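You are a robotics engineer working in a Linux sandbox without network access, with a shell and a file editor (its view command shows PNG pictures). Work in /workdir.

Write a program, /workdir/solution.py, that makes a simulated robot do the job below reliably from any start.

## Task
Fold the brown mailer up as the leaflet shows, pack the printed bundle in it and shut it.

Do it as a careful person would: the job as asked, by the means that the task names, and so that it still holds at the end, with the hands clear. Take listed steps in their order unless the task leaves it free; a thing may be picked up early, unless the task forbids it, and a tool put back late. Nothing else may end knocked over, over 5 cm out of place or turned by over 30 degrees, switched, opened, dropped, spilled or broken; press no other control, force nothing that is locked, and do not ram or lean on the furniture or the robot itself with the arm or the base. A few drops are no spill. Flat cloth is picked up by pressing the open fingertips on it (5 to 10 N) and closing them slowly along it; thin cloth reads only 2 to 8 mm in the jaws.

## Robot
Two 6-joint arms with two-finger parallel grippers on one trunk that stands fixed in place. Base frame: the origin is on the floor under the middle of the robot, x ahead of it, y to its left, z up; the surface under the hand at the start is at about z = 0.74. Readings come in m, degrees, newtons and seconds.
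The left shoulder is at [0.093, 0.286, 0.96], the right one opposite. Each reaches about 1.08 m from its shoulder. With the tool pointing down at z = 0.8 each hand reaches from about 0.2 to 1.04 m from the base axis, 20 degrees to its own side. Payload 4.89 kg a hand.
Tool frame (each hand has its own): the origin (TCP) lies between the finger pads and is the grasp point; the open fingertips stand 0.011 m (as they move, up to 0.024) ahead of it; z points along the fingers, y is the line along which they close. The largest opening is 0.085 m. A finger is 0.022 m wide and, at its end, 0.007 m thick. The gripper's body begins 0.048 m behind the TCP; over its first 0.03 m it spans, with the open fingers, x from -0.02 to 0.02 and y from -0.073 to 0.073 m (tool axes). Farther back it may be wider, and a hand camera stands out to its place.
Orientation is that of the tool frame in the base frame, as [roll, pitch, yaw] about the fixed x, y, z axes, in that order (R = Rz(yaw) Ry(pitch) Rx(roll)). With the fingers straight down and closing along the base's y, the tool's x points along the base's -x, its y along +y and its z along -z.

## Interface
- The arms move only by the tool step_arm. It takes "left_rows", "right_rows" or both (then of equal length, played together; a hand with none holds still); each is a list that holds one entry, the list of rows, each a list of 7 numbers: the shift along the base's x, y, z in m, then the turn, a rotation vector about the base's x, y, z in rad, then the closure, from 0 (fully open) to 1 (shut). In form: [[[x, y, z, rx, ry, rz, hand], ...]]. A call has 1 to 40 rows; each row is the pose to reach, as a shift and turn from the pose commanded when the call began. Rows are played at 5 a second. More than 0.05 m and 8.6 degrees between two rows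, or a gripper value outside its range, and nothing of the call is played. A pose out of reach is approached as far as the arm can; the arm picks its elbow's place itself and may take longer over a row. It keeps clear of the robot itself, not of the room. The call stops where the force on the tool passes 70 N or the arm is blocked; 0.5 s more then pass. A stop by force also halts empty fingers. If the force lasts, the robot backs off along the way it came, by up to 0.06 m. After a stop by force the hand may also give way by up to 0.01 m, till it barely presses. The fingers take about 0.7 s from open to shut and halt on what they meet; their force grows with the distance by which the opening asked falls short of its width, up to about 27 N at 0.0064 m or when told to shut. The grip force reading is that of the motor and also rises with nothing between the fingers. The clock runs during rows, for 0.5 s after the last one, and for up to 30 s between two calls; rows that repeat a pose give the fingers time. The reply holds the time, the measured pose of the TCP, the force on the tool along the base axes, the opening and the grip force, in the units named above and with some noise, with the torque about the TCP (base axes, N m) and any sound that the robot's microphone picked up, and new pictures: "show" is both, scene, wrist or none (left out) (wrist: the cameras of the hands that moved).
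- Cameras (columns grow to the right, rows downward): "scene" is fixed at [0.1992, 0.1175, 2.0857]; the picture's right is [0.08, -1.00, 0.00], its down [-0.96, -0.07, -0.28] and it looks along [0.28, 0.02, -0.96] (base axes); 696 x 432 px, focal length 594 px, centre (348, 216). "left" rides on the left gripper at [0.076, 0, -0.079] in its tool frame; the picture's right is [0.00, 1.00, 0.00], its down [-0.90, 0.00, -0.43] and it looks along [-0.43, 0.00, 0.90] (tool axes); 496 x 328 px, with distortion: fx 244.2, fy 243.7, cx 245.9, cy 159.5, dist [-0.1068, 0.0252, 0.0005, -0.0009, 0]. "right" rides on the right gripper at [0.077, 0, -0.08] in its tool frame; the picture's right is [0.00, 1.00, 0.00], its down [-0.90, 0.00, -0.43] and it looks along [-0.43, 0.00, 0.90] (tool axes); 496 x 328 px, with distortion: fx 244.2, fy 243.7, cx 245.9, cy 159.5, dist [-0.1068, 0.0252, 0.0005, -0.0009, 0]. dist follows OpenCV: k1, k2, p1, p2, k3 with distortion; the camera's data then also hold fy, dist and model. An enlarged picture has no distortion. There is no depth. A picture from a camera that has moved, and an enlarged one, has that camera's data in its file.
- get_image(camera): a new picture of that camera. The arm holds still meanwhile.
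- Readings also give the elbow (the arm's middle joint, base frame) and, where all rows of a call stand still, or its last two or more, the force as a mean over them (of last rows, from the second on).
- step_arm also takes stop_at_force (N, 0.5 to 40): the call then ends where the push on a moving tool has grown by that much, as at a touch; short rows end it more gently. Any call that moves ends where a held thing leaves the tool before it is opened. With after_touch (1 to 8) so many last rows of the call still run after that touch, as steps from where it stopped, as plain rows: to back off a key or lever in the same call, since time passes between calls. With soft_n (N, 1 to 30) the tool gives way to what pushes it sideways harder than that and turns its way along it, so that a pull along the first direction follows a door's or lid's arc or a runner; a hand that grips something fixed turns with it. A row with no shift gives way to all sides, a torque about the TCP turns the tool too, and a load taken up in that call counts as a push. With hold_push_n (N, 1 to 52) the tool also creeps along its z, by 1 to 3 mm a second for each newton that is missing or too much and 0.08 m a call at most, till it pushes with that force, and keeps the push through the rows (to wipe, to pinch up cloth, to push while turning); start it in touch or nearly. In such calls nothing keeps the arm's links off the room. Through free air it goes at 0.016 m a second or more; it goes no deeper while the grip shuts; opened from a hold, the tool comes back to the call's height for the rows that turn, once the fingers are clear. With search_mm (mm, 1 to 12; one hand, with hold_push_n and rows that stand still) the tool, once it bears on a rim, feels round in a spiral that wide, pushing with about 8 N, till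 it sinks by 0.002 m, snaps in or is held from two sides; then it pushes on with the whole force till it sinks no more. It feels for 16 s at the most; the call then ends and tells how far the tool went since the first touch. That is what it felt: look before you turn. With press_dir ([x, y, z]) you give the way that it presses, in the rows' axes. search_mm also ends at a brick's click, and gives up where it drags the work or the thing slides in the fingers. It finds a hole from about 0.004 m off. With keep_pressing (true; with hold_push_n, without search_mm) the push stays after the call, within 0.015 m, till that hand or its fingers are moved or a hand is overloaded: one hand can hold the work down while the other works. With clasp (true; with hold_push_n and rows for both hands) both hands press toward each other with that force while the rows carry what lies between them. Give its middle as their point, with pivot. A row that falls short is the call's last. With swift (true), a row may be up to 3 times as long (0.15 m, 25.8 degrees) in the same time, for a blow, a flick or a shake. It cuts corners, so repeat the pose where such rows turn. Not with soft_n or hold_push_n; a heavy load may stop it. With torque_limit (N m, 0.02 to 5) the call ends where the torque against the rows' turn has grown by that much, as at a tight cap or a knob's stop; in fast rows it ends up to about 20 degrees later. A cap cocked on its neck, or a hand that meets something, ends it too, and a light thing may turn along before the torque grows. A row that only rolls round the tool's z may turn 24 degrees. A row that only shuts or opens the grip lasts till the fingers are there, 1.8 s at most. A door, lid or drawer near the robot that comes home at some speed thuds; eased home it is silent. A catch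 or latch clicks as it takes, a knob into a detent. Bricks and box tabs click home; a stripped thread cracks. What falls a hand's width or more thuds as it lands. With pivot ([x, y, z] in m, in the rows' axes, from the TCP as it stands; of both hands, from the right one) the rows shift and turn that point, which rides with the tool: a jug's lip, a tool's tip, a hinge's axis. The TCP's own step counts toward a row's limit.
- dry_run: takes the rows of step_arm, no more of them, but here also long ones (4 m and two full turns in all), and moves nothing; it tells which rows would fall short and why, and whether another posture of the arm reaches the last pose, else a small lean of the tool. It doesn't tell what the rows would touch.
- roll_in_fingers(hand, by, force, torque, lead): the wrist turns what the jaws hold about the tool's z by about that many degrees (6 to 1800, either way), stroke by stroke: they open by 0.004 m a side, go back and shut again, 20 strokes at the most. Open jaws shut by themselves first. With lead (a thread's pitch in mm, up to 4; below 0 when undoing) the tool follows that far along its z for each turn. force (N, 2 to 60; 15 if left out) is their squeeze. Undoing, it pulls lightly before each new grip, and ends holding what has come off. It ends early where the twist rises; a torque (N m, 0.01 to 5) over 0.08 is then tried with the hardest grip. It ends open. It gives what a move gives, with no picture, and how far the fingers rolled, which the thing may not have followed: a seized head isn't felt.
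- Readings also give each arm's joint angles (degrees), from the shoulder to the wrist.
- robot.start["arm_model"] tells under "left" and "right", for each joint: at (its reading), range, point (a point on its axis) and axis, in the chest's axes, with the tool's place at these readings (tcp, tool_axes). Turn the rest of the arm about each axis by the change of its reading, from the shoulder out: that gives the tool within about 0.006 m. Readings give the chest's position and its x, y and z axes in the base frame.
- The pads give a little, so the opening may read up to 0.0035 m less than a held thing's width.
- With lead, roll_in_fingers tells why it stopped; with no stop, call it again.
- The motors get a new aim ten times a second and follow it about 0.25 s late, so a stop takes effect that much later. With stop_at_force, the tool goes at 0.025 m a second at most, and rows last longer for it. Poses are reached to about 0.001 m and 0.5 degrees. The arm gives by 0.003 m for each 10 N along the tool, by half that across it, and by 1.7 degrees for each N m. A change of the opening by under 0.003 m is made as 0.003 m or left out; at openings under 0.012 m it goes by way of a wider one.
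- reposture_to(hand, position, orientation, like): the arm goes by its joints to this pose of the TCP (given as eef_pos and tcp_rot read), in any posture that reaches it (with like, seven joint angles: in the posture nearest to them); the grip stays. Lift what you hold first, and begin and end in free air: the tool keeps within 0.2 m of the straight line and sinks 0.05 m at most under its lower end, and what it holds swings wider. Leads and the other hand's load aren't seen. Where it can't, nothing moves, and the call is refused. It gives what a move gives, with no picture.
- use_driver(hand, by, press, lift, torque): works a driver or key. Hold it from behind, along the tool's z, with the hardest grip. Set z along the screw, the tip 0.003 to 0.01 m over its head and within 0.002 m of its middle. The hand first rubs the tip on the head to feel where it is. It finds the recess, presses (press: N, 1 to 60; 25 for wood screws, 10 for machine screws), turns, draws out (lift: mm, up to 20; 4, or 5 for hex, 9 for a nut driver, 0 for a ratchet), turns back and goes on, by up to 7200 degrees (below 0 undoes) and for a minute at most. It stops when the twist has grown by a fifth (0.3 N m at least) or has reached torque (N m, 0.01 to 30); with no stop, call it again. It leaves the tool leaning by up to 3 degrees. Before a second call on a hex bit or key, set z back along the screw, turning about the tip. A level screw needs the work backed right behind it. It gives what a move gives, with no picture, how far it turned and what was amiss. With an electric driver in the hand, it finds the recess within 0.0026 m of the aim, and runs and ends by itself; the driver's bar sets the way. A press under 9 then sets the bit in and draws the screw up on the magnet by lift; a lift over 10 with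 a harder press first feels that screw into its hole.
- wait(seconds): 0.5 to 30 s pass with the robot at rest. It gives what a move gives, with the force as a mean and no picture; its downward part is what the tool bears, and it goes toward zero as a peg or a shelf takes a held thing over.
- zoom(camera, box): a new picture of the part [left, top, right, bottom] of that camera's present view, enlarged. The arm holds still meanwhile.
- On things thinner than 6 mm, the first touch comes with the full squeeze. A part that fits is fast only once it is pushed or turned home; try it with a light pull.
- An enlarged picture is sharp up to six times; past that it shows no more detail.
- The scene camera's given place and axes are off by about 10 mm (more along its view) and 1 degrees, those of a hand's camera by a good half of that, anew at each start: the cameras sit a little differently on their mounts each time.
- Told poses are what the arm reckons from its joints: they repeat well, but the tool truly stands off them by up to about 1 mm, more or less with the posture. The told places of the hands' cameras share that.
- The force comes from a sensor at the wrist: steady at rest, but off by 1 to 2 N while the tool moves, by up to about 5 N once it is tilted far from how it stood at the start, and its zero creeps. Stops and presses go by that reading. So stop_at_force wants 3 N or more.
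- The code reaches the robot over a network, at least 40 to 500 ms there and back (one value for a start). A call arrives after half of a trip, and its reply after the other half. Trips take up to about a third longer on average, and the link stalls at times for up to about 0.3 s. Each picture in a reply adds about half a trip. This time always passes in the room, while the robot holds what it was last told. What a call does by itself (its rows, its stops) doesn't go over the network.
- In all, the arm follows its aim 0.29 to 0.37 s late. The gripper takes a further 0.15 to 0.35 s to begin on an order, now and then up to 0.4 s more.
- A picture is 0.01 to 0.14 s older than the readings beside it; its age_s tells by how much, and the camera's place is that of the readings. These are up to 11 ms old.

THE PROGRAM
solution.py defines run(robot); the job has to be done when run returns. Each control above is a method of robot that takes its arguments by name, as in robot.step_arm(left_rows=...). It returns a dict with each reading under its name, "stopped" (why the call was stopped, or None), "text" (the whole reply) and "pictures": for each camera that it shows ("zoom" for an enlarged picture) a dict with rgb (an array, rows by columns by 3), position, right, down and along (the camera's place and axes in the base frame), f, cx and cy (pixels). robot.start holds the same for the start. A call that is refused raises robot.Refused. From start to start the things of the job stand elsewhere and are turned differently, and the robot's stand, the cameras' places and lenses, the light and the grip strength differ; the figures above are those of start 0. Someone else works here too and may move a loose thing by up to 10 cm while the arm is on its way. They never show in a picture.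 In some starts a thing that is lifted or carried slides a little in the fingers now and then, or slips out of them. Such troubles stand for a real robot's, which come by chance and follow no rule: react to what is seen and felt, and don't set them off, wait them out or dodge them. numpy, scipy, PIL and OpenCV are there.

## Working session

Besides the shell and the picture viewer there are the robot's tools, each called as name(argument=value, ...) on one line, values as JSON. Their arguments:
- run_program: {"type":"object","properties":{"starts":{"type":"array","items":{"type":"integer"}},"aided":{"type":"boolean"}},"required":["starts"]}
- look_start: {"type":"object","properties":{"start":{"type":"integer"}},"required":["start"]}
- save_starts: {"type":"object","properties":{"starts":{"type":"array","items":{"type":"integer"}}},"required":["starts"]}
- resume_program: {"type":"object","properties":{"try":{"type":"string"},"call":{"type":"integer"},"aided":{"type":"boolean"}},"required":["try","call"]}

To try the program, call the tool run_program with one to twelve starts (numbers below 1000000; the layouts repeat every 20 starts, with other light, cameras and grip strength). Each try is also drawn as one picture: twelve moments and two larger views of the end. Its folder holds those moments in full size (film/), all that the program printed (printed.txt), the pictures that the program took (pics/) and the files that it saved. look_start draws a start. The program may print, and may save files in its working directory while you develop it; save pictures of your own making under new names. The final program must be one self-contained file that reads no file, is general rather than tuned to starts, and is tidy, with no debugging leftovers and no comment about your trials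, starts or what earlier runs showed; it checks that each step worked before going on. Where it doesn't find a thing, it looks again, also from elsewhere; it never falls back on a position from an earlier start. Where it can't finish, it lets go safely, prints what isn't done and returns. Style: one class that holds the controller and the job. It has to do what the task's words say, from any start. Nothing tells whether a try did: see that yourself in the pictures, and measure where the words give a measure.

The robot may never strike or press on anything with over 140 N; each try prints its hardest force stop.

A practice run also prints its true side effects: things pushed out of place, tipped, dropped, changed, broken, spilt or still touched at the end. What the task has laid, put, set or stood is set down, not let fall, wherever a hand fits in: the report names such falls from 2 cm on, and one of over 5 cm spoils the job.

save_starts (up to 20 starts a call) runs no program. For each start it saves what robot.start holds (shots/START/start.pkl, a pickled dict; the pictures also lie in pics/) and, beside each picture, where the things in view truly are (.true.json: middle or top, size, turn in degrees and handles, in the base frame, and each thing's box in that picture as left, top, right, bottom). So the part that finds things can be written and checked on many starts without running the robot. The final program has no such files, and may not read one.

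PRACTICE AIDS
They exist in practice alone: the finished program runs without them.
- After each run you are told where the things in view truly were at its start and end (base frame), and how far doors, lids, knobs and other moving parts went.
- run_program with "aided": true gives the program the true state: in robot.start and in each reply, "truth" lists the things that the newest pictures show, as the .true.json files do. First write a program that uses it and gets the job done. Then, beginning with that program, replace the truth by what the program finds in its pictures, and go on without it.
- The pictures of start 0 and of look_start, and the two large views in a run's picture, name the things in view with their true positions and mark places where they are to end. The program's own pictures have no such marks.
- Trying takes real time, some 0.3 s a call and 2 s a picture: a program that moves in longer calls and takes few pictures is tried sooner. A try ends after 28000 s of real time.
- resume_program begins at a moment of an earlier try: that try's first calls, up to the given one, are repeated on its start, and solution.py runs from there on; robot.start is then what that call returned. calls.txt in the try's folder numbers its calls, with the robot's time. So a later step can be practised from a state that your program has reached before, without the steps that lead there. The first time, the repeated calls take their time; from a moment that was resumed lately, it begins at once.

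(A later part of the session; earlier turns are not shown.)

```bash
cd /workdir && cat src/1head.py src/2arms.py
```

```text
"""Folds a roll-end mailer up from its flat blank, packs the printed bundle in it and shuts it.

Lengths are in mm and angles in degrees. The mailer's frame has its origin on the table under the
middle of the mailer's floor, x to the right, y to the back (toward the lid) and z up. One hand
holds the mailer down while the other works; steps are written for the right hand as the worker
and are mirrored for the left. Card springs back, so each panel is over-folded, measured with the
hand cameras and folded again until it rests where it should.
"""
import contextlib
import re

import cv2
import numpy as np
from scipy.ndimage import median_filter
from scipy.spatial.transform import Rotation

HANDS = ('left', 'right')
CAMERAS = ('left', 'right', 'scene')
OPEN = 85.0
TABLE = 740.0
STIFFNESS = 3.0                                 # of an arm along its tool, N per mm
SQUARE = -90.0                                  # the mailer's yaw when its front faces the robot

CARD = 3.0
SIDE_X, EAR_X, WING_X, WALL_Y = 127.2, 123.9, 116.1, 51.3           # creases, from the middle
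WALL, STRIP, LID, FLAP = 53.1, 6.7, 99.7, 46.4                      # panels, crease to edge
RIM = WALL + CARD / 2
BUNDLE = (222.0, 44.0, 40.0)
BOARD = (240.0, 90.0, 6.0)


def vec(*values):
    return np.array(values, float)


def cos_sin(degrees):
    return np.cos(np.radians(degrees)), np.sin(np.radians(degrees))


def turn(axis, degrees):
    return Rotation.from_euler(axis, degrees, degrees=True)


def tool(spin=0.0, lean_x=0.0, lean_y=0.0):
    """Fingers down, closing along x, camera to the front; then spun, and the wrist leant toward +x and +y."""
    return turn('x', -lean_y) * turn('y', lean_x) * turn('z', spin + 90) * turn('y', 180)


def finger_reach(opening):
    """How far the fingertips stand ahead of the TCP."""
    return 24.0 - 57.0 * (1 - np.sqrt(1 - ((opening / 2 - 5.0) / 57.0) ** 2))


def blank_panels():
    """The flat blank: name -> (parent panel, a point on the crease, direction away from it, outline)."""
    def whole(half):
        return half + [(-x, y) for x, y in half[::-1] if x]

    def across(half):
        return [(x, -y) for x, y in half] + half[::-1]

    rim, lid, top = WALL_Y + WALL, WALL_Y + WALL + LID, SIDE_X + WALL
    ear = [(EAR_X, 54.3), (166, 54.3), (170.3, 58.3), (170.3, 86.7), (148, 100.8), (EAR_X, 103)]
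    wing = [(WING_X + x, rim + y) for x, y in ((0, 1), (11, 5), (22, 15), (35, 30), (43.4, 47), (43.4, 76), (0, 93))]
    panels = {
        'floor': (None, (0, 0), (0, 0), whole([(SIDE_X, -WALL_Y), (SIDE_X, WALL_Y)])),
        'front wall': ('floor', (0, -WALL_Y), (0, -1),
                       whole([(0, -94), (7.4, -97), (10.4, -rim), (EAR_X, -rim), (EAR_X, -WALL_Y)])),
        'back wall': ('floor', (0, WALL_Y), (0, 1), whole([(EAR_X, WALL_Y), (EAR_X, rim)])),
        'lid': ('back wall', (0, rim), (0, 1), whole([(WING_X, rim), (WING_X, lid)])),
        'tuck flap': ('lid', (0, lid), (0, 1),
                      whole([(111.4, lid), (111.4, 229), (108.5, 240), (100.5, 247.7), (90, lid + FLAP)]))}
    for hand, side in (('left', -1), ('right', 1)):
        for name, parent, x, outline in (
                ('front ear', 'front wall', EAR_X, [(x, -y) for x, y in ear[::-1]]),
                ('back ear', 'back wall', EAR_X, ear),
                ('outer wall', 'floor', SIDE_X, across([(SIDE_X, 52.3), (top, 52.3)])),
                ('wall top', f'{hand} outer wall', top, across([(top, 48.5), (top + STRIP, 48.5)])),
                ('inner wall', f'{hand} wall top', top + STRIP,
                 across([(top + STRIP, 48.3), (237, 45.5), (237, 9), (239.3, 9)])),
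                ('lid wing', 'lid', WING_X, wing)):
            panels[f'{hand} {name}'] = (parent, (side * x, 0), (side, 0), [(side * x, y) for x, y in outline[::side]])
    return panels


PANELS = blank_panels()
NAMES = list(PANELS)
# What the cameras estimate: the mailer's pose, each crease's angle and each camera's error of mounting.
UNKNOWNS = ['x', 'y', 'z', 'yaw'] + NAMES[1:] + [(camera, k) for camera in CAMERAS for k in range(6)]


class MailerJob:
    """The controller and the job."""

    def __init__(self, robot):
        self.robot = robot
        self.reading = robot.start
        self.aim = {hand: (*self.measured(hand), min(OPEN, self.opening(hand))) for hand in HANDS}
        self.heard = ''
        self.side = 1
        self.carrying = None                    # while the bundle is held, the goal at which it was taken
        self.known = {**dict.fromkeys(UNKNOWNS, 0.0), 'z': TABLE, 'yaw': SQUARE}
        self.bundle = None
        self.board = None
        self.limits = {}
        self.build_model()

    # ------------------------------------------------------------------ readings and poses

    @property
    def worker(self):
        return 'right' if self.side > 0 else 'left'

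    @property
    def holder(self):
        return 'left' if self.side > 0 else 'right'

    def measured(self, hand):
        return (vec(*self.reading[f'{hand}_eef_pos']) * 1000,
                Rotation.from_euler('xyz', self.reading[f'{hand}_tcp_rot'], degrees=True))

    def opening(self, hand):
        return self.reading[f'{hand}_width'] * 1000

    def push(self, hand):
        """The force with which a hand presses down."""
        return self.reading[f'{hand}_contact_force'][2]

    def frame(self, pose=None):
        x, y, yaw = self.pose() if pose is None else pose
        return vec(x, y, self.known['z']), turn('z', yaw)

    def pose(self):
        return vec(self.known['x'], self.known['y'], self.known['yaw'])

    def tip(self, point, rotation, opening=0.0, offset=(0, 0, 0), pose=None):
        """The goal that brings the fingertips' middle, plus an offset in tool axes, to a point of the mailer's frame."""
        origin, axes = self.frame(pose)
        mirror, flip = vec(self.side, 1, 1), vec(1, self.side, 1)
        rotation = axes * Rotation.from_matrix(mirror[:, None] * rotation.as_matrix() * flip)
        reach = vec(0, 0, finger_reach(opening)) + flip * offset
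        return origin + axes.apply(mirror * point) - rotation.apply(reach), rotation, opening

    def tip_now(self, hand):
        """Where a hand's fingertips are, in the mailer's frame."""
        (position, rotation), (origin, axes) = self.measured(hand), self.frame()
        ahead = rotation.apply([0, 0, finger_reach(self.opening(hand))])
        return axes.inv().apply(position + ahead - origin) * (self.side, 1, 1)

    def touch(self, point, rotation, toward=(0, 0, -1), pose=None):
        """The goal at which the shut fingertips, coming in a direction, just touch a point."""
        corner = np.clip(8 * rotation.inv().apply(vec(*toward) / np.linalg.norm(toward)), -1, 1)
        return self.tip(point, rotation, offset=corner * (11, 7, 0), pose=pose)

    def hover(self, point, rotation, opening=0.0):
        """A goal over the mailer that doesn't turn with it."""
        return self.tip(point, rotation, opening, pose=(self.known['x'], self.known['y'], SQUARE))

    def home(self, end=1):
        """Clear of the mailer at the worker's end (1) or the holder's (-1), with all of it in view."""
        return self.hover((200 * end, 10, 200), tool(75 * end, 25 * end))

    def front_view(self):
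        return self.hover((190, -30, 170), tool(0, 15))

    def lid_view(self):
        return self.hover((165, 30, 190), tool(0, 25, -15))

    # ------------------------------------------------------------------ moving

    @staticmethod
    def between(start, goal, share):
        swing = (goal[1] * start[1].inv()).as_rotvec()
        return (start[0] + (goal[0] - start[0]) * share, Rotation.from_rotvec(swing * share) * start[1],
                start[2] + (goal[2] - start[2]) * share)

    def move(self, worker=None, holder=None, step=35, rest=0):
        """Takes each hand through its goal or list of goals, at most `step` mm a row, then rests for some rows."""
        paths = {hand: path if isinstance(path, list) else [path]
                 for hand, path in ((self.worker, worker), (self.holder, holder)) if path is not None}
        rows, now = [], {hand: self.aim[hand] for hand in paths}
        for k in range(max(map(len, paths.values()))):
            goals = {hand: path[min(k, len(path) - 1)] for hand, path in paths.items()}
            count = max(1, *(int(np.ceil(max(np.linalg.norm(goal[0] - now[hand][0]) / step,
                                             np.degrees((goal[1] * now[hand][1].inv()).magnitude()) / 8) - 1e-6))
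                             for hand, goal in goals.items()))
            rows += [{hand: self.between(now[hand], goals[hand], (i + 1) / count) for hand in goals}
                     for i in range(count)]
            now = goals
        self.play(rows + rows[-1:] * rest)

    def play(self, rows):
        """Plays rows, each a goal for one or both hands."""
        while rows:
            batch, before = rows[:40], dict(self.aim)
            lists = {f'{hand}_rows': [[self.row(before[hand], goals[hand]) for goals in batch]] for hand in batch[0]}
            reply = self.note(self.robot.step_arm(show='none', **lists))
            stopped = reply['stopped'] or next((key for key in reply if 'out of reach' in key), None)
            if not stopped:
                self.aim.update(batch[-1])
                rows = rows[40:]
                continue
            row = re.search(r'row (\d+)', stopped)
            rows = [{**before, **goals} for goals in rows[int(row.group(1)) - 1 if row else 0:]]
            self.aim = {hand: (*self.measured(hand), rows[0][hand][2]) for hand in HANDS}
            if self.carrying or 'left the tool' not in stopped:
                raise RuntimeError(f'an arm was stopped ({stopped})')
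            # Card that slid out from between the fingers is no fault. The stop has eased both hands.
            rows.insert(0, {hand: self.between(self.aim[hand], rows[0][hand], 0.5) for hand in HANDS})

    @staticmethod
    def row(start, goal):
        return [*map(float, (goal[0] - start[0]) / 1000), *map(float, (goal[1] * start[1].inv()).as_rotvec()),
                float(np.clip(1 - goal[2] / OPEN, 0, 1))]

    def note(self, reply):
        self.reading = reply
        self.heard += ' '.join(re.findall(r'heard: .*', reply['text']))
        return reply

    def wait(self, seconds):
        self.note(self.robot.wait(seconds=seconds))

    def raised(self, hand, by):
        position, rotation, opening = self.aim[hand]
        return position + (0, 0, by), rotation, opening

    def hold(self, point, rotation, newtons=33, ranges=None):
        """Holds the mailer down at a point, and checks before and after that it still lies there."""
        self.move(holder=self.touch(vec(*point) + (0, 0, 85), rotation), rest=1)
        if self.look(ranges) > 20:
            raise RuntimeError('the mailer has been moved')
        self.press(point, rotation, newtons)
        if self.look(ranges) > 10:
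            raise RuntimeError('the mailer has been moved')

    def press(self, point, rotation, newtons, approach=()):
        """Presses the holder's fingertips on a point of the mailer."""
        self.move(holder=[*approach, self.touch(vec(*point) + (0, 0, 8), rotation)], step=20)
        depth, free = 0, self.push(self.holder)
        for _ in range(4):
            depth += (newtons - self.push(self.holder) + free) / STIFFNESS
            self.move(holder=self.touch(vec(*point) - (0, 0, depth), rotation), step=4)
            if free > 8 or self.push(self.holder) < free + 4:
                raise RuntimeError('the holding hand did not land on the mailer as expected')
            if abs(self.push(self.holder) - free - newtons) < 4:
                break

    def release(self):
        """Lifts the holder off the mailer and takes it home."""
        self.move(holder=[self.raised(self.holder, 125 - self.tip_now(self.holder)[2]), self.home(-1)], rest=1)

    def retreat(self):
        """Sets down what is carried, lets go, and draws both hands back along their fingers and home."""
        if self.carrying:
            self.set_down()
        for role, hand, end in (('worker', self.worker, 1), ('holder', self.holder, -1)):
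            (position, rotation), home = self.measured(hand), self.home(end)
            if np.linalg.norm(position - home[0]) > 30:
                opening = self.opening(hand)
                opening = min(OPEN, opening + 12) if opening > 1.5 else 0.0
                back = position - rotation.apply([0, 0, 45])
                above = vec(*back[:2], max(back[2], self.known['z'] + 230))
                self.move(**{role: (position, rotation, opening)}, rest=3)
                self.move(**{role: [(back, rotation, opening), (above, rotation, opening), home]}, step=20, rest=1)
```

```bash
cd /workdir && cat src/3eyes.py
```

```text
    # ------------------------------------------------------------------ pictures

    def picture(self, camera, raw=None):
        """A picture as brightness and brownness, with the hands as balls that may hide things."""
        raw = raw or self.robot.get_image(camera=camera)['pictures'][camera]
        rgb = raw['rgb'].astype(np.float32)
        smooth = np.log(cv2.GaussianBlur(rgb, (0, 0), 0.8) + 8)
        bright = np.log(cv2.GaussianBlur(rgb.mean(2), (0, 0), 0.5) + 8)
        brown = smooth[..., 0] - smooth[..., 2]
        brown = (brown - np.median(brown[bright > np.percentile(bright, 35)])) / 0.35
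        balls = []
        for hand in HANDS:
            (position, rotation), half = self.measured(hand), self.opening(hand) / 2
            ahead = finger_reach(2 * half)
            parts = [(0, 0, z, 50) for z in range(-120, -300, -50)] + [(0, 0, -70, 40)]
            parts += [(0, k * y, z, radius) for k in (-1, 1) for y, z, radius in (
                (half + 2, ahead - 7, 14), (half + 3, ahead - 22, 15), (half + 7, ahead - 40, 17),
                (half + 17, ahead - 54, 18), (half / 2 + 34, -45, 18), (half / 4 + 46, -62, 20))]
            if hand != camera:
                parts.append((76, 0, -90, 30))
                parts += [(x, 0, ahead, 33) for x in range(-100, 101, 25) if self.carrying and hand == self.worker]
            balls += [(*(position + rotation.apply(part[:3])), part[3]) for part in parts]
        return {**raw, 'camera': camera, 'layers': np.dstack([bright, brown]).astype(np.float32), 'balls': vec(*balls)}

    def viewpoint(self, picture):
        """The camera's true place and its axes, as rows."""
        error = vec(*(self.known[picture['camera'], k] for k in range(6)))
        axes = vec(picture['right'], picture['down'], picture['along'])
        return (vec(*picture['position']) * 1000 + error[:3] @ axes,
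                cv2.Rodrigues(np.radians(error[3:]))[0].T @ axes)

    def read_at(self, picture, points):
        """Brightness and brownness at a table of points in the base frame; NaN outside the picture."""
        place, axes = self.viewpoint(picture)
        local = (points - place) @ axes.T
        depth = np.maximum(local[..., 2], 1e-3)
        x, y = np.clip(local[..., 0] / depth, -1.6, 1.6), np.clip(local[..., 1] / depth, -1.6, 1.6)
        k1, k2, p1, p2, k3 = picture.get('dist', np.zeros(5))
        square = x * x + y * y
        gain = 1 + square * (k1 + square * (k2 + square * k3))
        u = picture['cx'] + picture['f'] * (x * gain + 2 * p1 * x * y + p2 * (square + 2 * x * x))
        v = picture['cy'] + picture.get('fy', picture['f']) * (y * gain + p1 * (square + 2 * y * y) + 2 * p2 * x * y)
        return cv2.remap(picture['layers'], (u - 0.5).astype(np.float32), (v - 0.5).astype(np.float32),
                         cv2.INTER_LINEAR, borderMode=cv2.BORDER_CONSTANT, borderValue=(np.nan, np.nan))

    def behind_hands(self, picture, points):
        place = self.viewpoint(picture)[0]
        rays, middles = points - place, picture['balls'][:, :3] - place
        distance = np.linalg.norm(rays, axis=-1, keepdims=True)
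        along = np.clip(rays / distance @ middles.T, 0, distance)
        apart = (middles ** 2).sum(1) - 2 * along * (rays / distance @ middles.T) + along ** 2
        return (apart < picture['balls'][:, 3] ** 2).any(-1)

    def plan_view(self, picture, xs, ys, height):
        """A picture redrawn on a level plane, rows along the base's x; NaN where it shows nothing."""
        points = np.stack(np.meshgrid(xs, ys, [self.known['z'] + height], indexing='ij'), -1)[:, :, 0]
        view = self.read_at(picture, points)
        view[self.behind_hands(picture, points)] = np.nan
        if self.limits.get(1):
            view[points[..., 0] > self.limits[1][0] + self.limits[1][1] * points[..., 1]] = np.nan
        return view

    def search(self, pictures, score, points, weights, middle, reach, yaws, cell):
        """The best poses (x, y, yaw, mean score) of weighted points, on a grid round a middle, best first."""
        steps, margin = int(reach / cell), int(np.linalg.norm(points[:, :2], axis=1).max() / cell) + 2
        span = np.arange(-steps - margin, steps + margin + 1) * cell
        heights, maps = np.round(points[:, 2] / cell / 3) * cell * 3, {}
        for height in set(heights):
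            views = [score(self.plan_view(picture, middle[0] + span, middle[1] + span,
                                          points[heights == height, 2].mean())) for picture in pictures]
            maps[height] = np.nansum(views, 0) / np.maximum(np.isfinite(views).sum(0), 1)
        found, size = [], 2 * steps + 1
        for yaw in yaws:
            cells = np.round(turn('z', yaw).apply(points)[:, :2] / cell).astype(int) + margin
            total = sum(weight * maps[height][i:i + size, j:j + size]
                        for (i, j), height, weight in zip(cells, heights, weights)) / np.abs(weights).sum()
            i, j = np.unravel_index(total.argmax(), total.shape)
            found.append((middle[0] + (i - steps) * cell, middle[1] + (j - steps) * cell, yaw, total[i, j]))
        return sorted(found, key=lambda pose: -pose[3])

    # ------------------------------------------------------------------ the mailer's model

    def build_model(self):
        """Draws the blank's panels into a map and sets points along their edges."""
        self.panel_map = np.full((1100, 1100), 255, np.uint8)
        self.moves_with = np.eye(len(NAMES), dtype=bool)
        marks = []
        for index, (parent, _, _, outline) in enumerate(PANELS.values()):
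            cv2.fillPoly(self.panel_map, [np.round(vec(*outline) * 2 + 550).astype(np.int32)], index)
            if parent:
                self.moves_with[index] |= self.moves_with[NAMES.index(parent)]
            for start, end in zip(vec(*outline), np.roll(outline, -1, 0)):
                length = np.linalg.norm(end - start)
                along, count = (end - start) / length, int(length / 6)
                marks += [(*(start + (end - start) * (k + 0.5) / count), 0, *along, 0, along[1], -along[0], 0, index)
                          for k in range(count)]
        marks = vec(*marks)
        self.marks, self.owner = marks[:, :9].reshape(-1, 3, 3), marks[:, 9].astype(int)
        self.is_cut = self.panel_at(self.marks[:, 0] + self.marks[:, 2] * 0.9) == 255

    def panel_at(self, flat):
        column, row = (np.clip(flat[..., k] * 2 + 550.5, 0, 1099).astype(int) for k in (0, 1))
        return self.panel_map[row, column]

    def panel_frames(self):
        """Each panel's turn and shift from the flat blank into the base frame."""
        origin, axes = self.frame()
        turns, shifts = [axes.as_matrix()], [origin + (0, 0, CARD / 2)]
        for name in NAMES[1:]:
            parent, (x, y), (out_x, out_y), _ = PANELS[name]
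            fold = cv2.Rodrigues(vec(out_y, -out_x, 0) * np.radians(self.known[name]))[0]
            parent = NAMES.index(parent)
            turns.append(turns[parent] @ fold)
            shifts.append(shifts[parent] + turns[parent] @ (vec(x, y, 0) - fold @ (x, y, 0)))
        return np.array(turns), np.array(shifts)

    def card_depth(self, place, points, frames, skip):
        """How far behind each point its line of sight meets a panel other than `skip`."""
        turns, shifts = frames
        distance = np.linalg.norm(points - place, axis=1)
        rays = np.einsum('pji,nj->npi', turns, (points - place) / distance[:, None])
        start = np.einsum('pji,pj->pi', turns, place - shifts)
        depth = -start[:, 2] / (rays[..., 2] + 1e-9)
        panels = np.arange(len(turns))
        met = (self.panel_at(start + depth[..., None] * rays) == panels) & (depth > 0) & (panels != skip[:, None])
        return np.where(met, depth, np.inf).min(1) - distance

    def edges(self, picture, reach, only=None):
        """The mailer's edges that a picture should show, and how well it shows each at offsets across it.

        Returns each edge point's panel, its motion in pixels by each unknown, and its match (0 to 1)
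        at each half pixel within `reach`.
        """
        frames, (place, axes) = self.panel_frames(), self.viewpoint(picture)
        chosen = slice(None) if only is None else only[self.owner]
        owner, turns = self.owner[chosen], frames[0][self.owner[chosen]]
        points, along, outward = np.einsum('nij,nkj->kni', turns, self.marks[chosen])
        points = points + frames[1][owner]
        distance = np.linalg.norm(points - place, axis=1)
        across = np.cross(along, points - place) / distance[:, None]
        slant = np.linalg.norm(across, axis=1)
        across *= (np.where((across * outward).sum(1) < 0, -1, 1) / np.maximum(slant, 1e-6))[:, None]
        pixel = np.hypot((points - place) @ axes[2] / picture['f'], 0.5)
        half = CARD / 2 * np.abs((across * turns[:, :, 2]).sum(1))
        dark = self.is_cut[chosen] & ((outward * (points - place)).sum(1) < 0) & (half > 0.55 * pixel)
        beyond = self.card_depth(place, points + across * (half + 2.5)[:, None], frames, owner)
        within = self.card_depth(place, points - across * (half + 1)[:, None], frames, owner)
        seen = ((beyond > np.where(self.is_cut[chosen], 6, 25)) & (within > -2) & (slant > 0.35) & ~self.behind_hands(picture, points)
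                & np.isfinite(self.read_at(picture, points[None])[0, :, 0]))
        if not seen.any():
            return owner[seen], np.zeros((0, len(UNKNOWNS))), np.zeros((0, 4 * reach + 1))
        owner, points, along, across, pixel, half, dark, on_table = (
            values[seen] for values in (owner, points, along, across, pixel, half, dark, np.isinf(beyond)))

        offsets = np.arange(-2 * reach - 10, 2 * reach + 11) / 2 * pixel[:, None] + np.where(dark, 0, half)[:, None]
        line = points[:, None] + offsets[..., None] * across[:, None]
        samples = np.array([self.read_at(picture, line + k * along[:, None]) for k in (-3, -1, 1, 3)])
        bright, brown, ripple = samples[..., 0].mean(0), samples[..., 1].mean(0), samples[..., 0].std(0)

        def at(layer, pixels):
            index = np.arange(10, 4 * reach + 11) + np.clip(np.round(2 * np.ones(len(layer)) * pixels), -10, 10)[:, None]
            return np.take_along_axis(layer, index.astype(int), 1)

        flank = half / pixel + 1
        groove = np.tanh(np.maximum(np.minimum(at(bright, flank), at(bright, -flank)) - at(bright, 0), 0) / 0.4)
        flutes = np.tanh(np.maximum(at(ripple, 0) - np.maximum(at(ripple, flank), at(ripple, -flank)), 0) / 0.15)
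        step = np.tanh(np.abs(at(bright, 1) - at(bright, -1)) / 0.4)
        colour = np.tanh(np.maximum(at(brown, -2) - at(brown, 2), 0) / 0.7)
        match = np.where(dark[:, None], np.maximum(groove, flutes), step)
        match = np.nan_to_num(np.where(on_table[:, None], (match + colour) / 2, match))

        motion = np.zeros((len(points), len(UNKNOWNS)))
        motion[:, :3] = across
        motion[:, 3] = np.radians(np.cross(points - frames[1][0], across)[:, 2])
        for index, (_, (x, y), (out_x, out_y), _) in enumerate(list(PANELS.values())[1:], 1):
            lever = points - frames[0][index] @ (x, y, 0) - frames[1][index]
            motion[:, 3 + index] = (np.radians(np.cross(lever, across) @ (frames[0][index] @ (out_y, -out_x, 0)))
                                    * self.moves_with[owner, index])
        first = UNKNOWNS.index((picture['camera'], 0))
        motion[:, first:first + 6] = -np.hstack([across @ axes.T, np.radians(np.cross(points - place, across) @ axes.T)])
        return owner, motion / pixel[:, None], match

    def vote(self, pictures, reach, only=None):
        """The shift and turn of the mailer, up to `reach` mm, that most of its edges agree on."""
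        _, motion, match = map(np.concatenate, zip(*(self.edges(picture, 30, only) for picture in pictures)))
        match = cv2.blur(match, (3, 1)) if len(match) else match
        shifts = np.arange(-reach, reach + 1)
        grid = np.stack(np.meshgrid(shifts, shifts, np.arange(-reach, reach + 1) / 3), -1).reshape(-1, 3)
        total = np.zeros(len(grid))
        for gain, row in zip(motion[:, [0, 1, 3]], match):
            total += np.interp(grid @ gain, np.arange(-60, 61) / 2, row, 0, 0)
        return grid[(total - 1e-3 * np.abs(grid).sum(1)).argmax()]

    def shift_pose(self, change):
        self.known.update(zip(('x', 'y', 'yaw'), self.pose() + change))

    def stripe(self, picture):
        """How well the orange stripe shows on the lid, whose edges, once shut, are not to be told from the walls' rims."""
        axes, shift = (values[NAMES.index('lid')] for values in self.panel_frames())
        if (self.viewpoint(picture)[0] - shift) @ axes[:, 2] > -60:
            return 0
        points = vec(*((x, y, -CARD / 2) for x in range(-85, 86, 10) for y in (128, 135, 142))) @ axes.T + shift
        brown = self.read_at(picture, points[None])[0, ~self.behind_hands(picture, points), 1]
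        return np.nansum(np.clip(brown - 3, -1, 1))

    def scan(self, pictures, name, angles):
        """Sets a crease to the one of these angles at which its panels fit the pictures best; returns how well."""
        only, totals = self.moves_with[:, NAMES.index(name)], []
        for angle in angles:
            self.known[name] = angle
            totals.append(sum((self.edges(picture, 1, only)[2].max(1) - 0.25).sum()
                              + (self.stripe(picture) if name == 'lid' else 0) for picture in pictures))
        self.known[name] = float(angles[np.argmax(totals)])
        return max(totals)

    def refine(self, pictures, spread, windows=(3, 2, 2), shifts=None):
        """Fits the unknowns in `spread` (name -> how far it may be off) to the edges nearby."""
        spread = vec(*(spread.get(name, 0) for name in UNKNOWNS))
        moved = np.zeros(len(UNKNOWNS))
        for window in windows:
            motions, misses, weights = [], [], []
            for picture, shift in zip(pictures, shifts or [np.zeros(3)] * len(pictures)):
                reach = 30 if shifts else window + 1
                _, motion, match = self.edges(picture, reach)
                offsets = np.arange(-2 * reach, 2 * reach + 1) / 2
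                match = match * (np.abs(offsets - (motion[:, [0, 1, 3]] @ shift)[:, None]) <= window)
                near = (np.abs(offsets - offsets[match.argmax(1), None]) <= 1.5) * match ** 4
                motions.append(motion * spread)
                misses.append(near @ offsets / (near.sum(1) + 1e-9))
                weights.append(match.max(1) ** 2)
            motion, miss, weight = map(np.concatenate, (motions, misses, weights))
            change, trust, shifts = np.zeros(len(UNKNOWNS)), weight, None
            for _ in range(6):
                change = np.linalg.solve((motion.T * trust) @ motion + np.eye(len(change)), motion.T @ (trust * miss) - moved)
                trust = weight / (1 + ((miss - motion @ change) / 0.7) ** 2)
            moved += change
            for name, value in zip(UNKNOWNS, change * spread):
                self.known[name] += value

    def agreement(self, pictures, name='floor'):
        """The share of the edge points of a panel, and of those that hang on it, that the pictures bear out."""
        only = self.moves_with[:, NAMES.index(name)]
        match = np.concatenate([self.edges(picture, 1, only)[2].max(1) for picture in pictures])
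        return (match > 0.3).sum() / (len(match) + 3)

    def fit(self, pictures, ranges):
        """Fits the pose, the creases in `ranges` (name -> lowest and highest angle) and, loosely, all folded ones."""
        steady = ~self.moves_with[:, [NAMES.index(name) for name in ranges]].any(1)
        self.shift_pose(self.vote(pictures, 12, steady))
        for _ in range(2 if ranges else 1):
            for name, (low, high) in ranges.items():
                self.scan(pictures, name, np.arange(low, high + 0.1, 1.0 if name == 'back wall' else 2.0))
            spread = {name: 3.0 if name in ranges or abs(self.known[name]) > 10 else 0.0 for name in NAMES[1:]}
            self.refine(pictures, {**spread, 'lid': 2.0 * (self.known['back wall'] > 10), 'x': 5, 'y': 5, 'yaw': 3})
        return self.agreement(pictures)

    def candidates(self, pictures, middle, reach, yaws):
        """Poses at which the mailer, folded as it is, covers brown with bare table round it."""
        (origin, axes), (turns, shifts) = self.frame(), self.panel_frames()
        flat = np.stack(np.meshgrid(np.arange(-270, 271, 15.0), np.arange(-132, 290, 15.0), [0]), -1).reshape(-1, 3)
        panel = self.panel_at(flat)
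        card = np.einsum('nij,nj->ni', turns[panel[panel < 255]], flat[panel < 255]) + shifts[panel[panel < 255]]
        card = axes.inv().apply(card - origin)
        apart = np.linalg.norm(flat[:, None, :2] - card[:, :2], axis=2).min(1)
        table = flat[(apart > 14) & (apart < 40)]
        weights = np.r_[np.full(len(card), 1 / len(card)), np.full(len(table), -1 / len(table))]
        return self.search(pictures, lambda view: np.clip(4 * view[..., 1] - 2, -1, 1), np.vstack([card, table]),
                           weights, middle, reach, yaws, 5)

    def look(self, ranges=None, anywhere=False):
        """Measures where the mailer is, and the creases in `ranges`; returns how far it has moved."""
        ranges, before, start = ranges or {}, dict(self.known), self.pose()
        pictures = [self.picture(hand) for hand in HANDS if not self.carrying or hand == self.holder]
        if anywhere or self.fit(pictures, ranges) < 0.6:
            self.known = dict(before)
            x, y, yaw, _ = self.candidates(pictures, start, 130, start[2] + np.arange(-30, 31, 2))[0]
            self.known.update(x=x, y=y, yaw=yaw)
            if self.fit(pictures, ranges) < 0.6:
                self.known = before
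                raise RuntimeError('the mailer is not to be seen where it was')
        change = self.pose() - start
        return np.linalg.norm(change * (1, 1, 2))

    def find_again(self, ranges):
        """Looks for the mailer from one place after another."""
        for (x, y, z), spin, lean in (((200, 10, 200), 75, 25), ((190, -40, 280), 0, 10), ((170, 60, 330), -40, 0)):
            self.move(self.hover((x, y, z), tool(spin, lean)), self.hover((-x, y, z), tool(-spin, -lean)), rest=1)
            with contextlib.suppress(RuntimeError):
                self.look(ranges, anywhere=True)
                self.move(self.home(), self.home(-1), rest=1)
                return
        raise RuntimeError('the mailer could not be found')

    # ------------------------------------------------------------------ the scene

    def survey(self):
        """Finds the blank, learns from it how the cameras sit, and finds what stands round it."""
        pictures = [self.picture(camera, self.robot.start['pictures'][camera]) for camera in CAMERAS]
        x, y, yaw, _ = self.candidates(pictures, (500, 0), 500, np.arange(-180, 180, 4))[0]
        self.known.update(x=x, y=y, yaw=yaw)
        pictures = []
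        for (x, y, z), spin, lean in (((150, 130, 300), 0, 0), ((140, -30, 280), 0, 0), ((160, 50, 260), -55, 0),
                                      ((190, -20, 170), 0, 15), ((190, 50, 190), 75, 28)):
            self.move(self.hover((x, y, z), tool(spin, lean)), self.hover((-x, y, z), tool(-spin, -lean)), rest=1)
            pictures += [self.picture(hand) for hand in HANDS]
        self.calibrate(pictures)
        if self.agreement(pictures) < 0.6:
            raise RuntimeError('the blank is not to be seen clearly')
        self.limits = {way: self.border(pictures, way) for way in (-1, 1)}
        self.bundle = self.board = self.label_pose(pictures, [BOARD[2] + BUNDLE[2]], self.pose(), 650)

    def calibrate(self, pictures):
        x, y, yaw, _ = self.candidates(pictures, self.pose(), 150, self.known['yaw'] + np.arange(-24, 25, 2))[0]
        self.known.update(x=x, y=y, yaw=yaw)
        spread = {(hand, k): 6 if k < 3 else 1 for hand in HANDS for k in range(6)}
        self.refine(pictures, {**spread, 'x': 20, 'y': 20, 'yaw': 5}, (4, 4, 3, 2, 2),
                    [self.vote([picture], 18) for picture in pictures])

    def border(self, pictures, way):
        """The nearest long line across the table before (-1) or behind (1) the mailer: its x at y = 0 and its slope."""
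        xs, ys = self.known['x'] + way * np.arange(-150, 600, 2.0), np.arange(-320, 321, 8.0)
        views = np.array([self.plan_view(picture, xs, self.known['y'] + ys, 0) for picture in pictures])
        steps = np.tanh((views[:, 4:, :, 0] - views[:, :-4, :, 0]) * way / 0.3)
        steps[~(views[:, :-4, :, 1] < 0.4)] = np.nan
        steps = np.nansum(steps, 0) * way / np.maximum(np.isfinite(steps).sum(0), 1)
        steps -= median_filter(steps, (15, 1))
        rows, slopes = np.arange(85, 295), np.arange(-0.45, 0.451, 0.01) / (1 if way > 0 else 4)
        shear = np.round(way * slopes[:, None] * ys / 2).astype(int)
        score = np.abs(steps[rows[:, None, None] + shear, np.arange(len(ys))].mean(2))
        if score.max() < 0.14:
            return None
        first = np.argmax(score.max(1) > 0.14)
        row, slope = np.unravel_index(score[first:first + 20].argmax(), (20, len(slopes)))
        return xs[rows[first + row] + 2] - slopes[slope] * self.known['y'], slopes[slope]

    def label_pose(self, pictures, heights, middle, reach):
        """The bundle's (x, y, yaw, top's height, score), from the two orange fields on its top."""
        def orange(view):
            return np.tanh(view[..., 1] / 4) * 2 - 0.5

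        def fields(gap, height):
            rim = [(side * x, y * 18, 0, y) for side in (-1, 1) for x in np.linspace(24, 86, 8) for y in (-1, 1)]
            rim = vec(*rim, *((side * x, y, side * out, 0) for side in (-1, 1) for x, out in ((96, 1), (14.5, -1))
                              for y in np.linspace(-9, 9, 5)))
            inside, outside = list(rim[:, :2] - gap * rim[:, 2:]), list(rim[:, :2] + gap * rim[:, 2:])
            return (np.c_[inside + outside, np.full(len(inside + outside), height)],
                    np.r_[np.ones(len(inside)), -np.ones(len(outside))])

        fits = []
        for height in heights:
            rough = self.search(pictures, orange, *fields(7, height), middle, reach, np.arange(0, 180, 3), 4)[0]
            fine = self.search(pictures, orange, *fields(1.5, height), rough, 10, rough[2] + np.arange(-4, 4.1, 0.5), 0.7)[0]
            fits.append((*fine[:3], height, fine[3]))
        return max(fits, key=lambda fit: fit[4])
```

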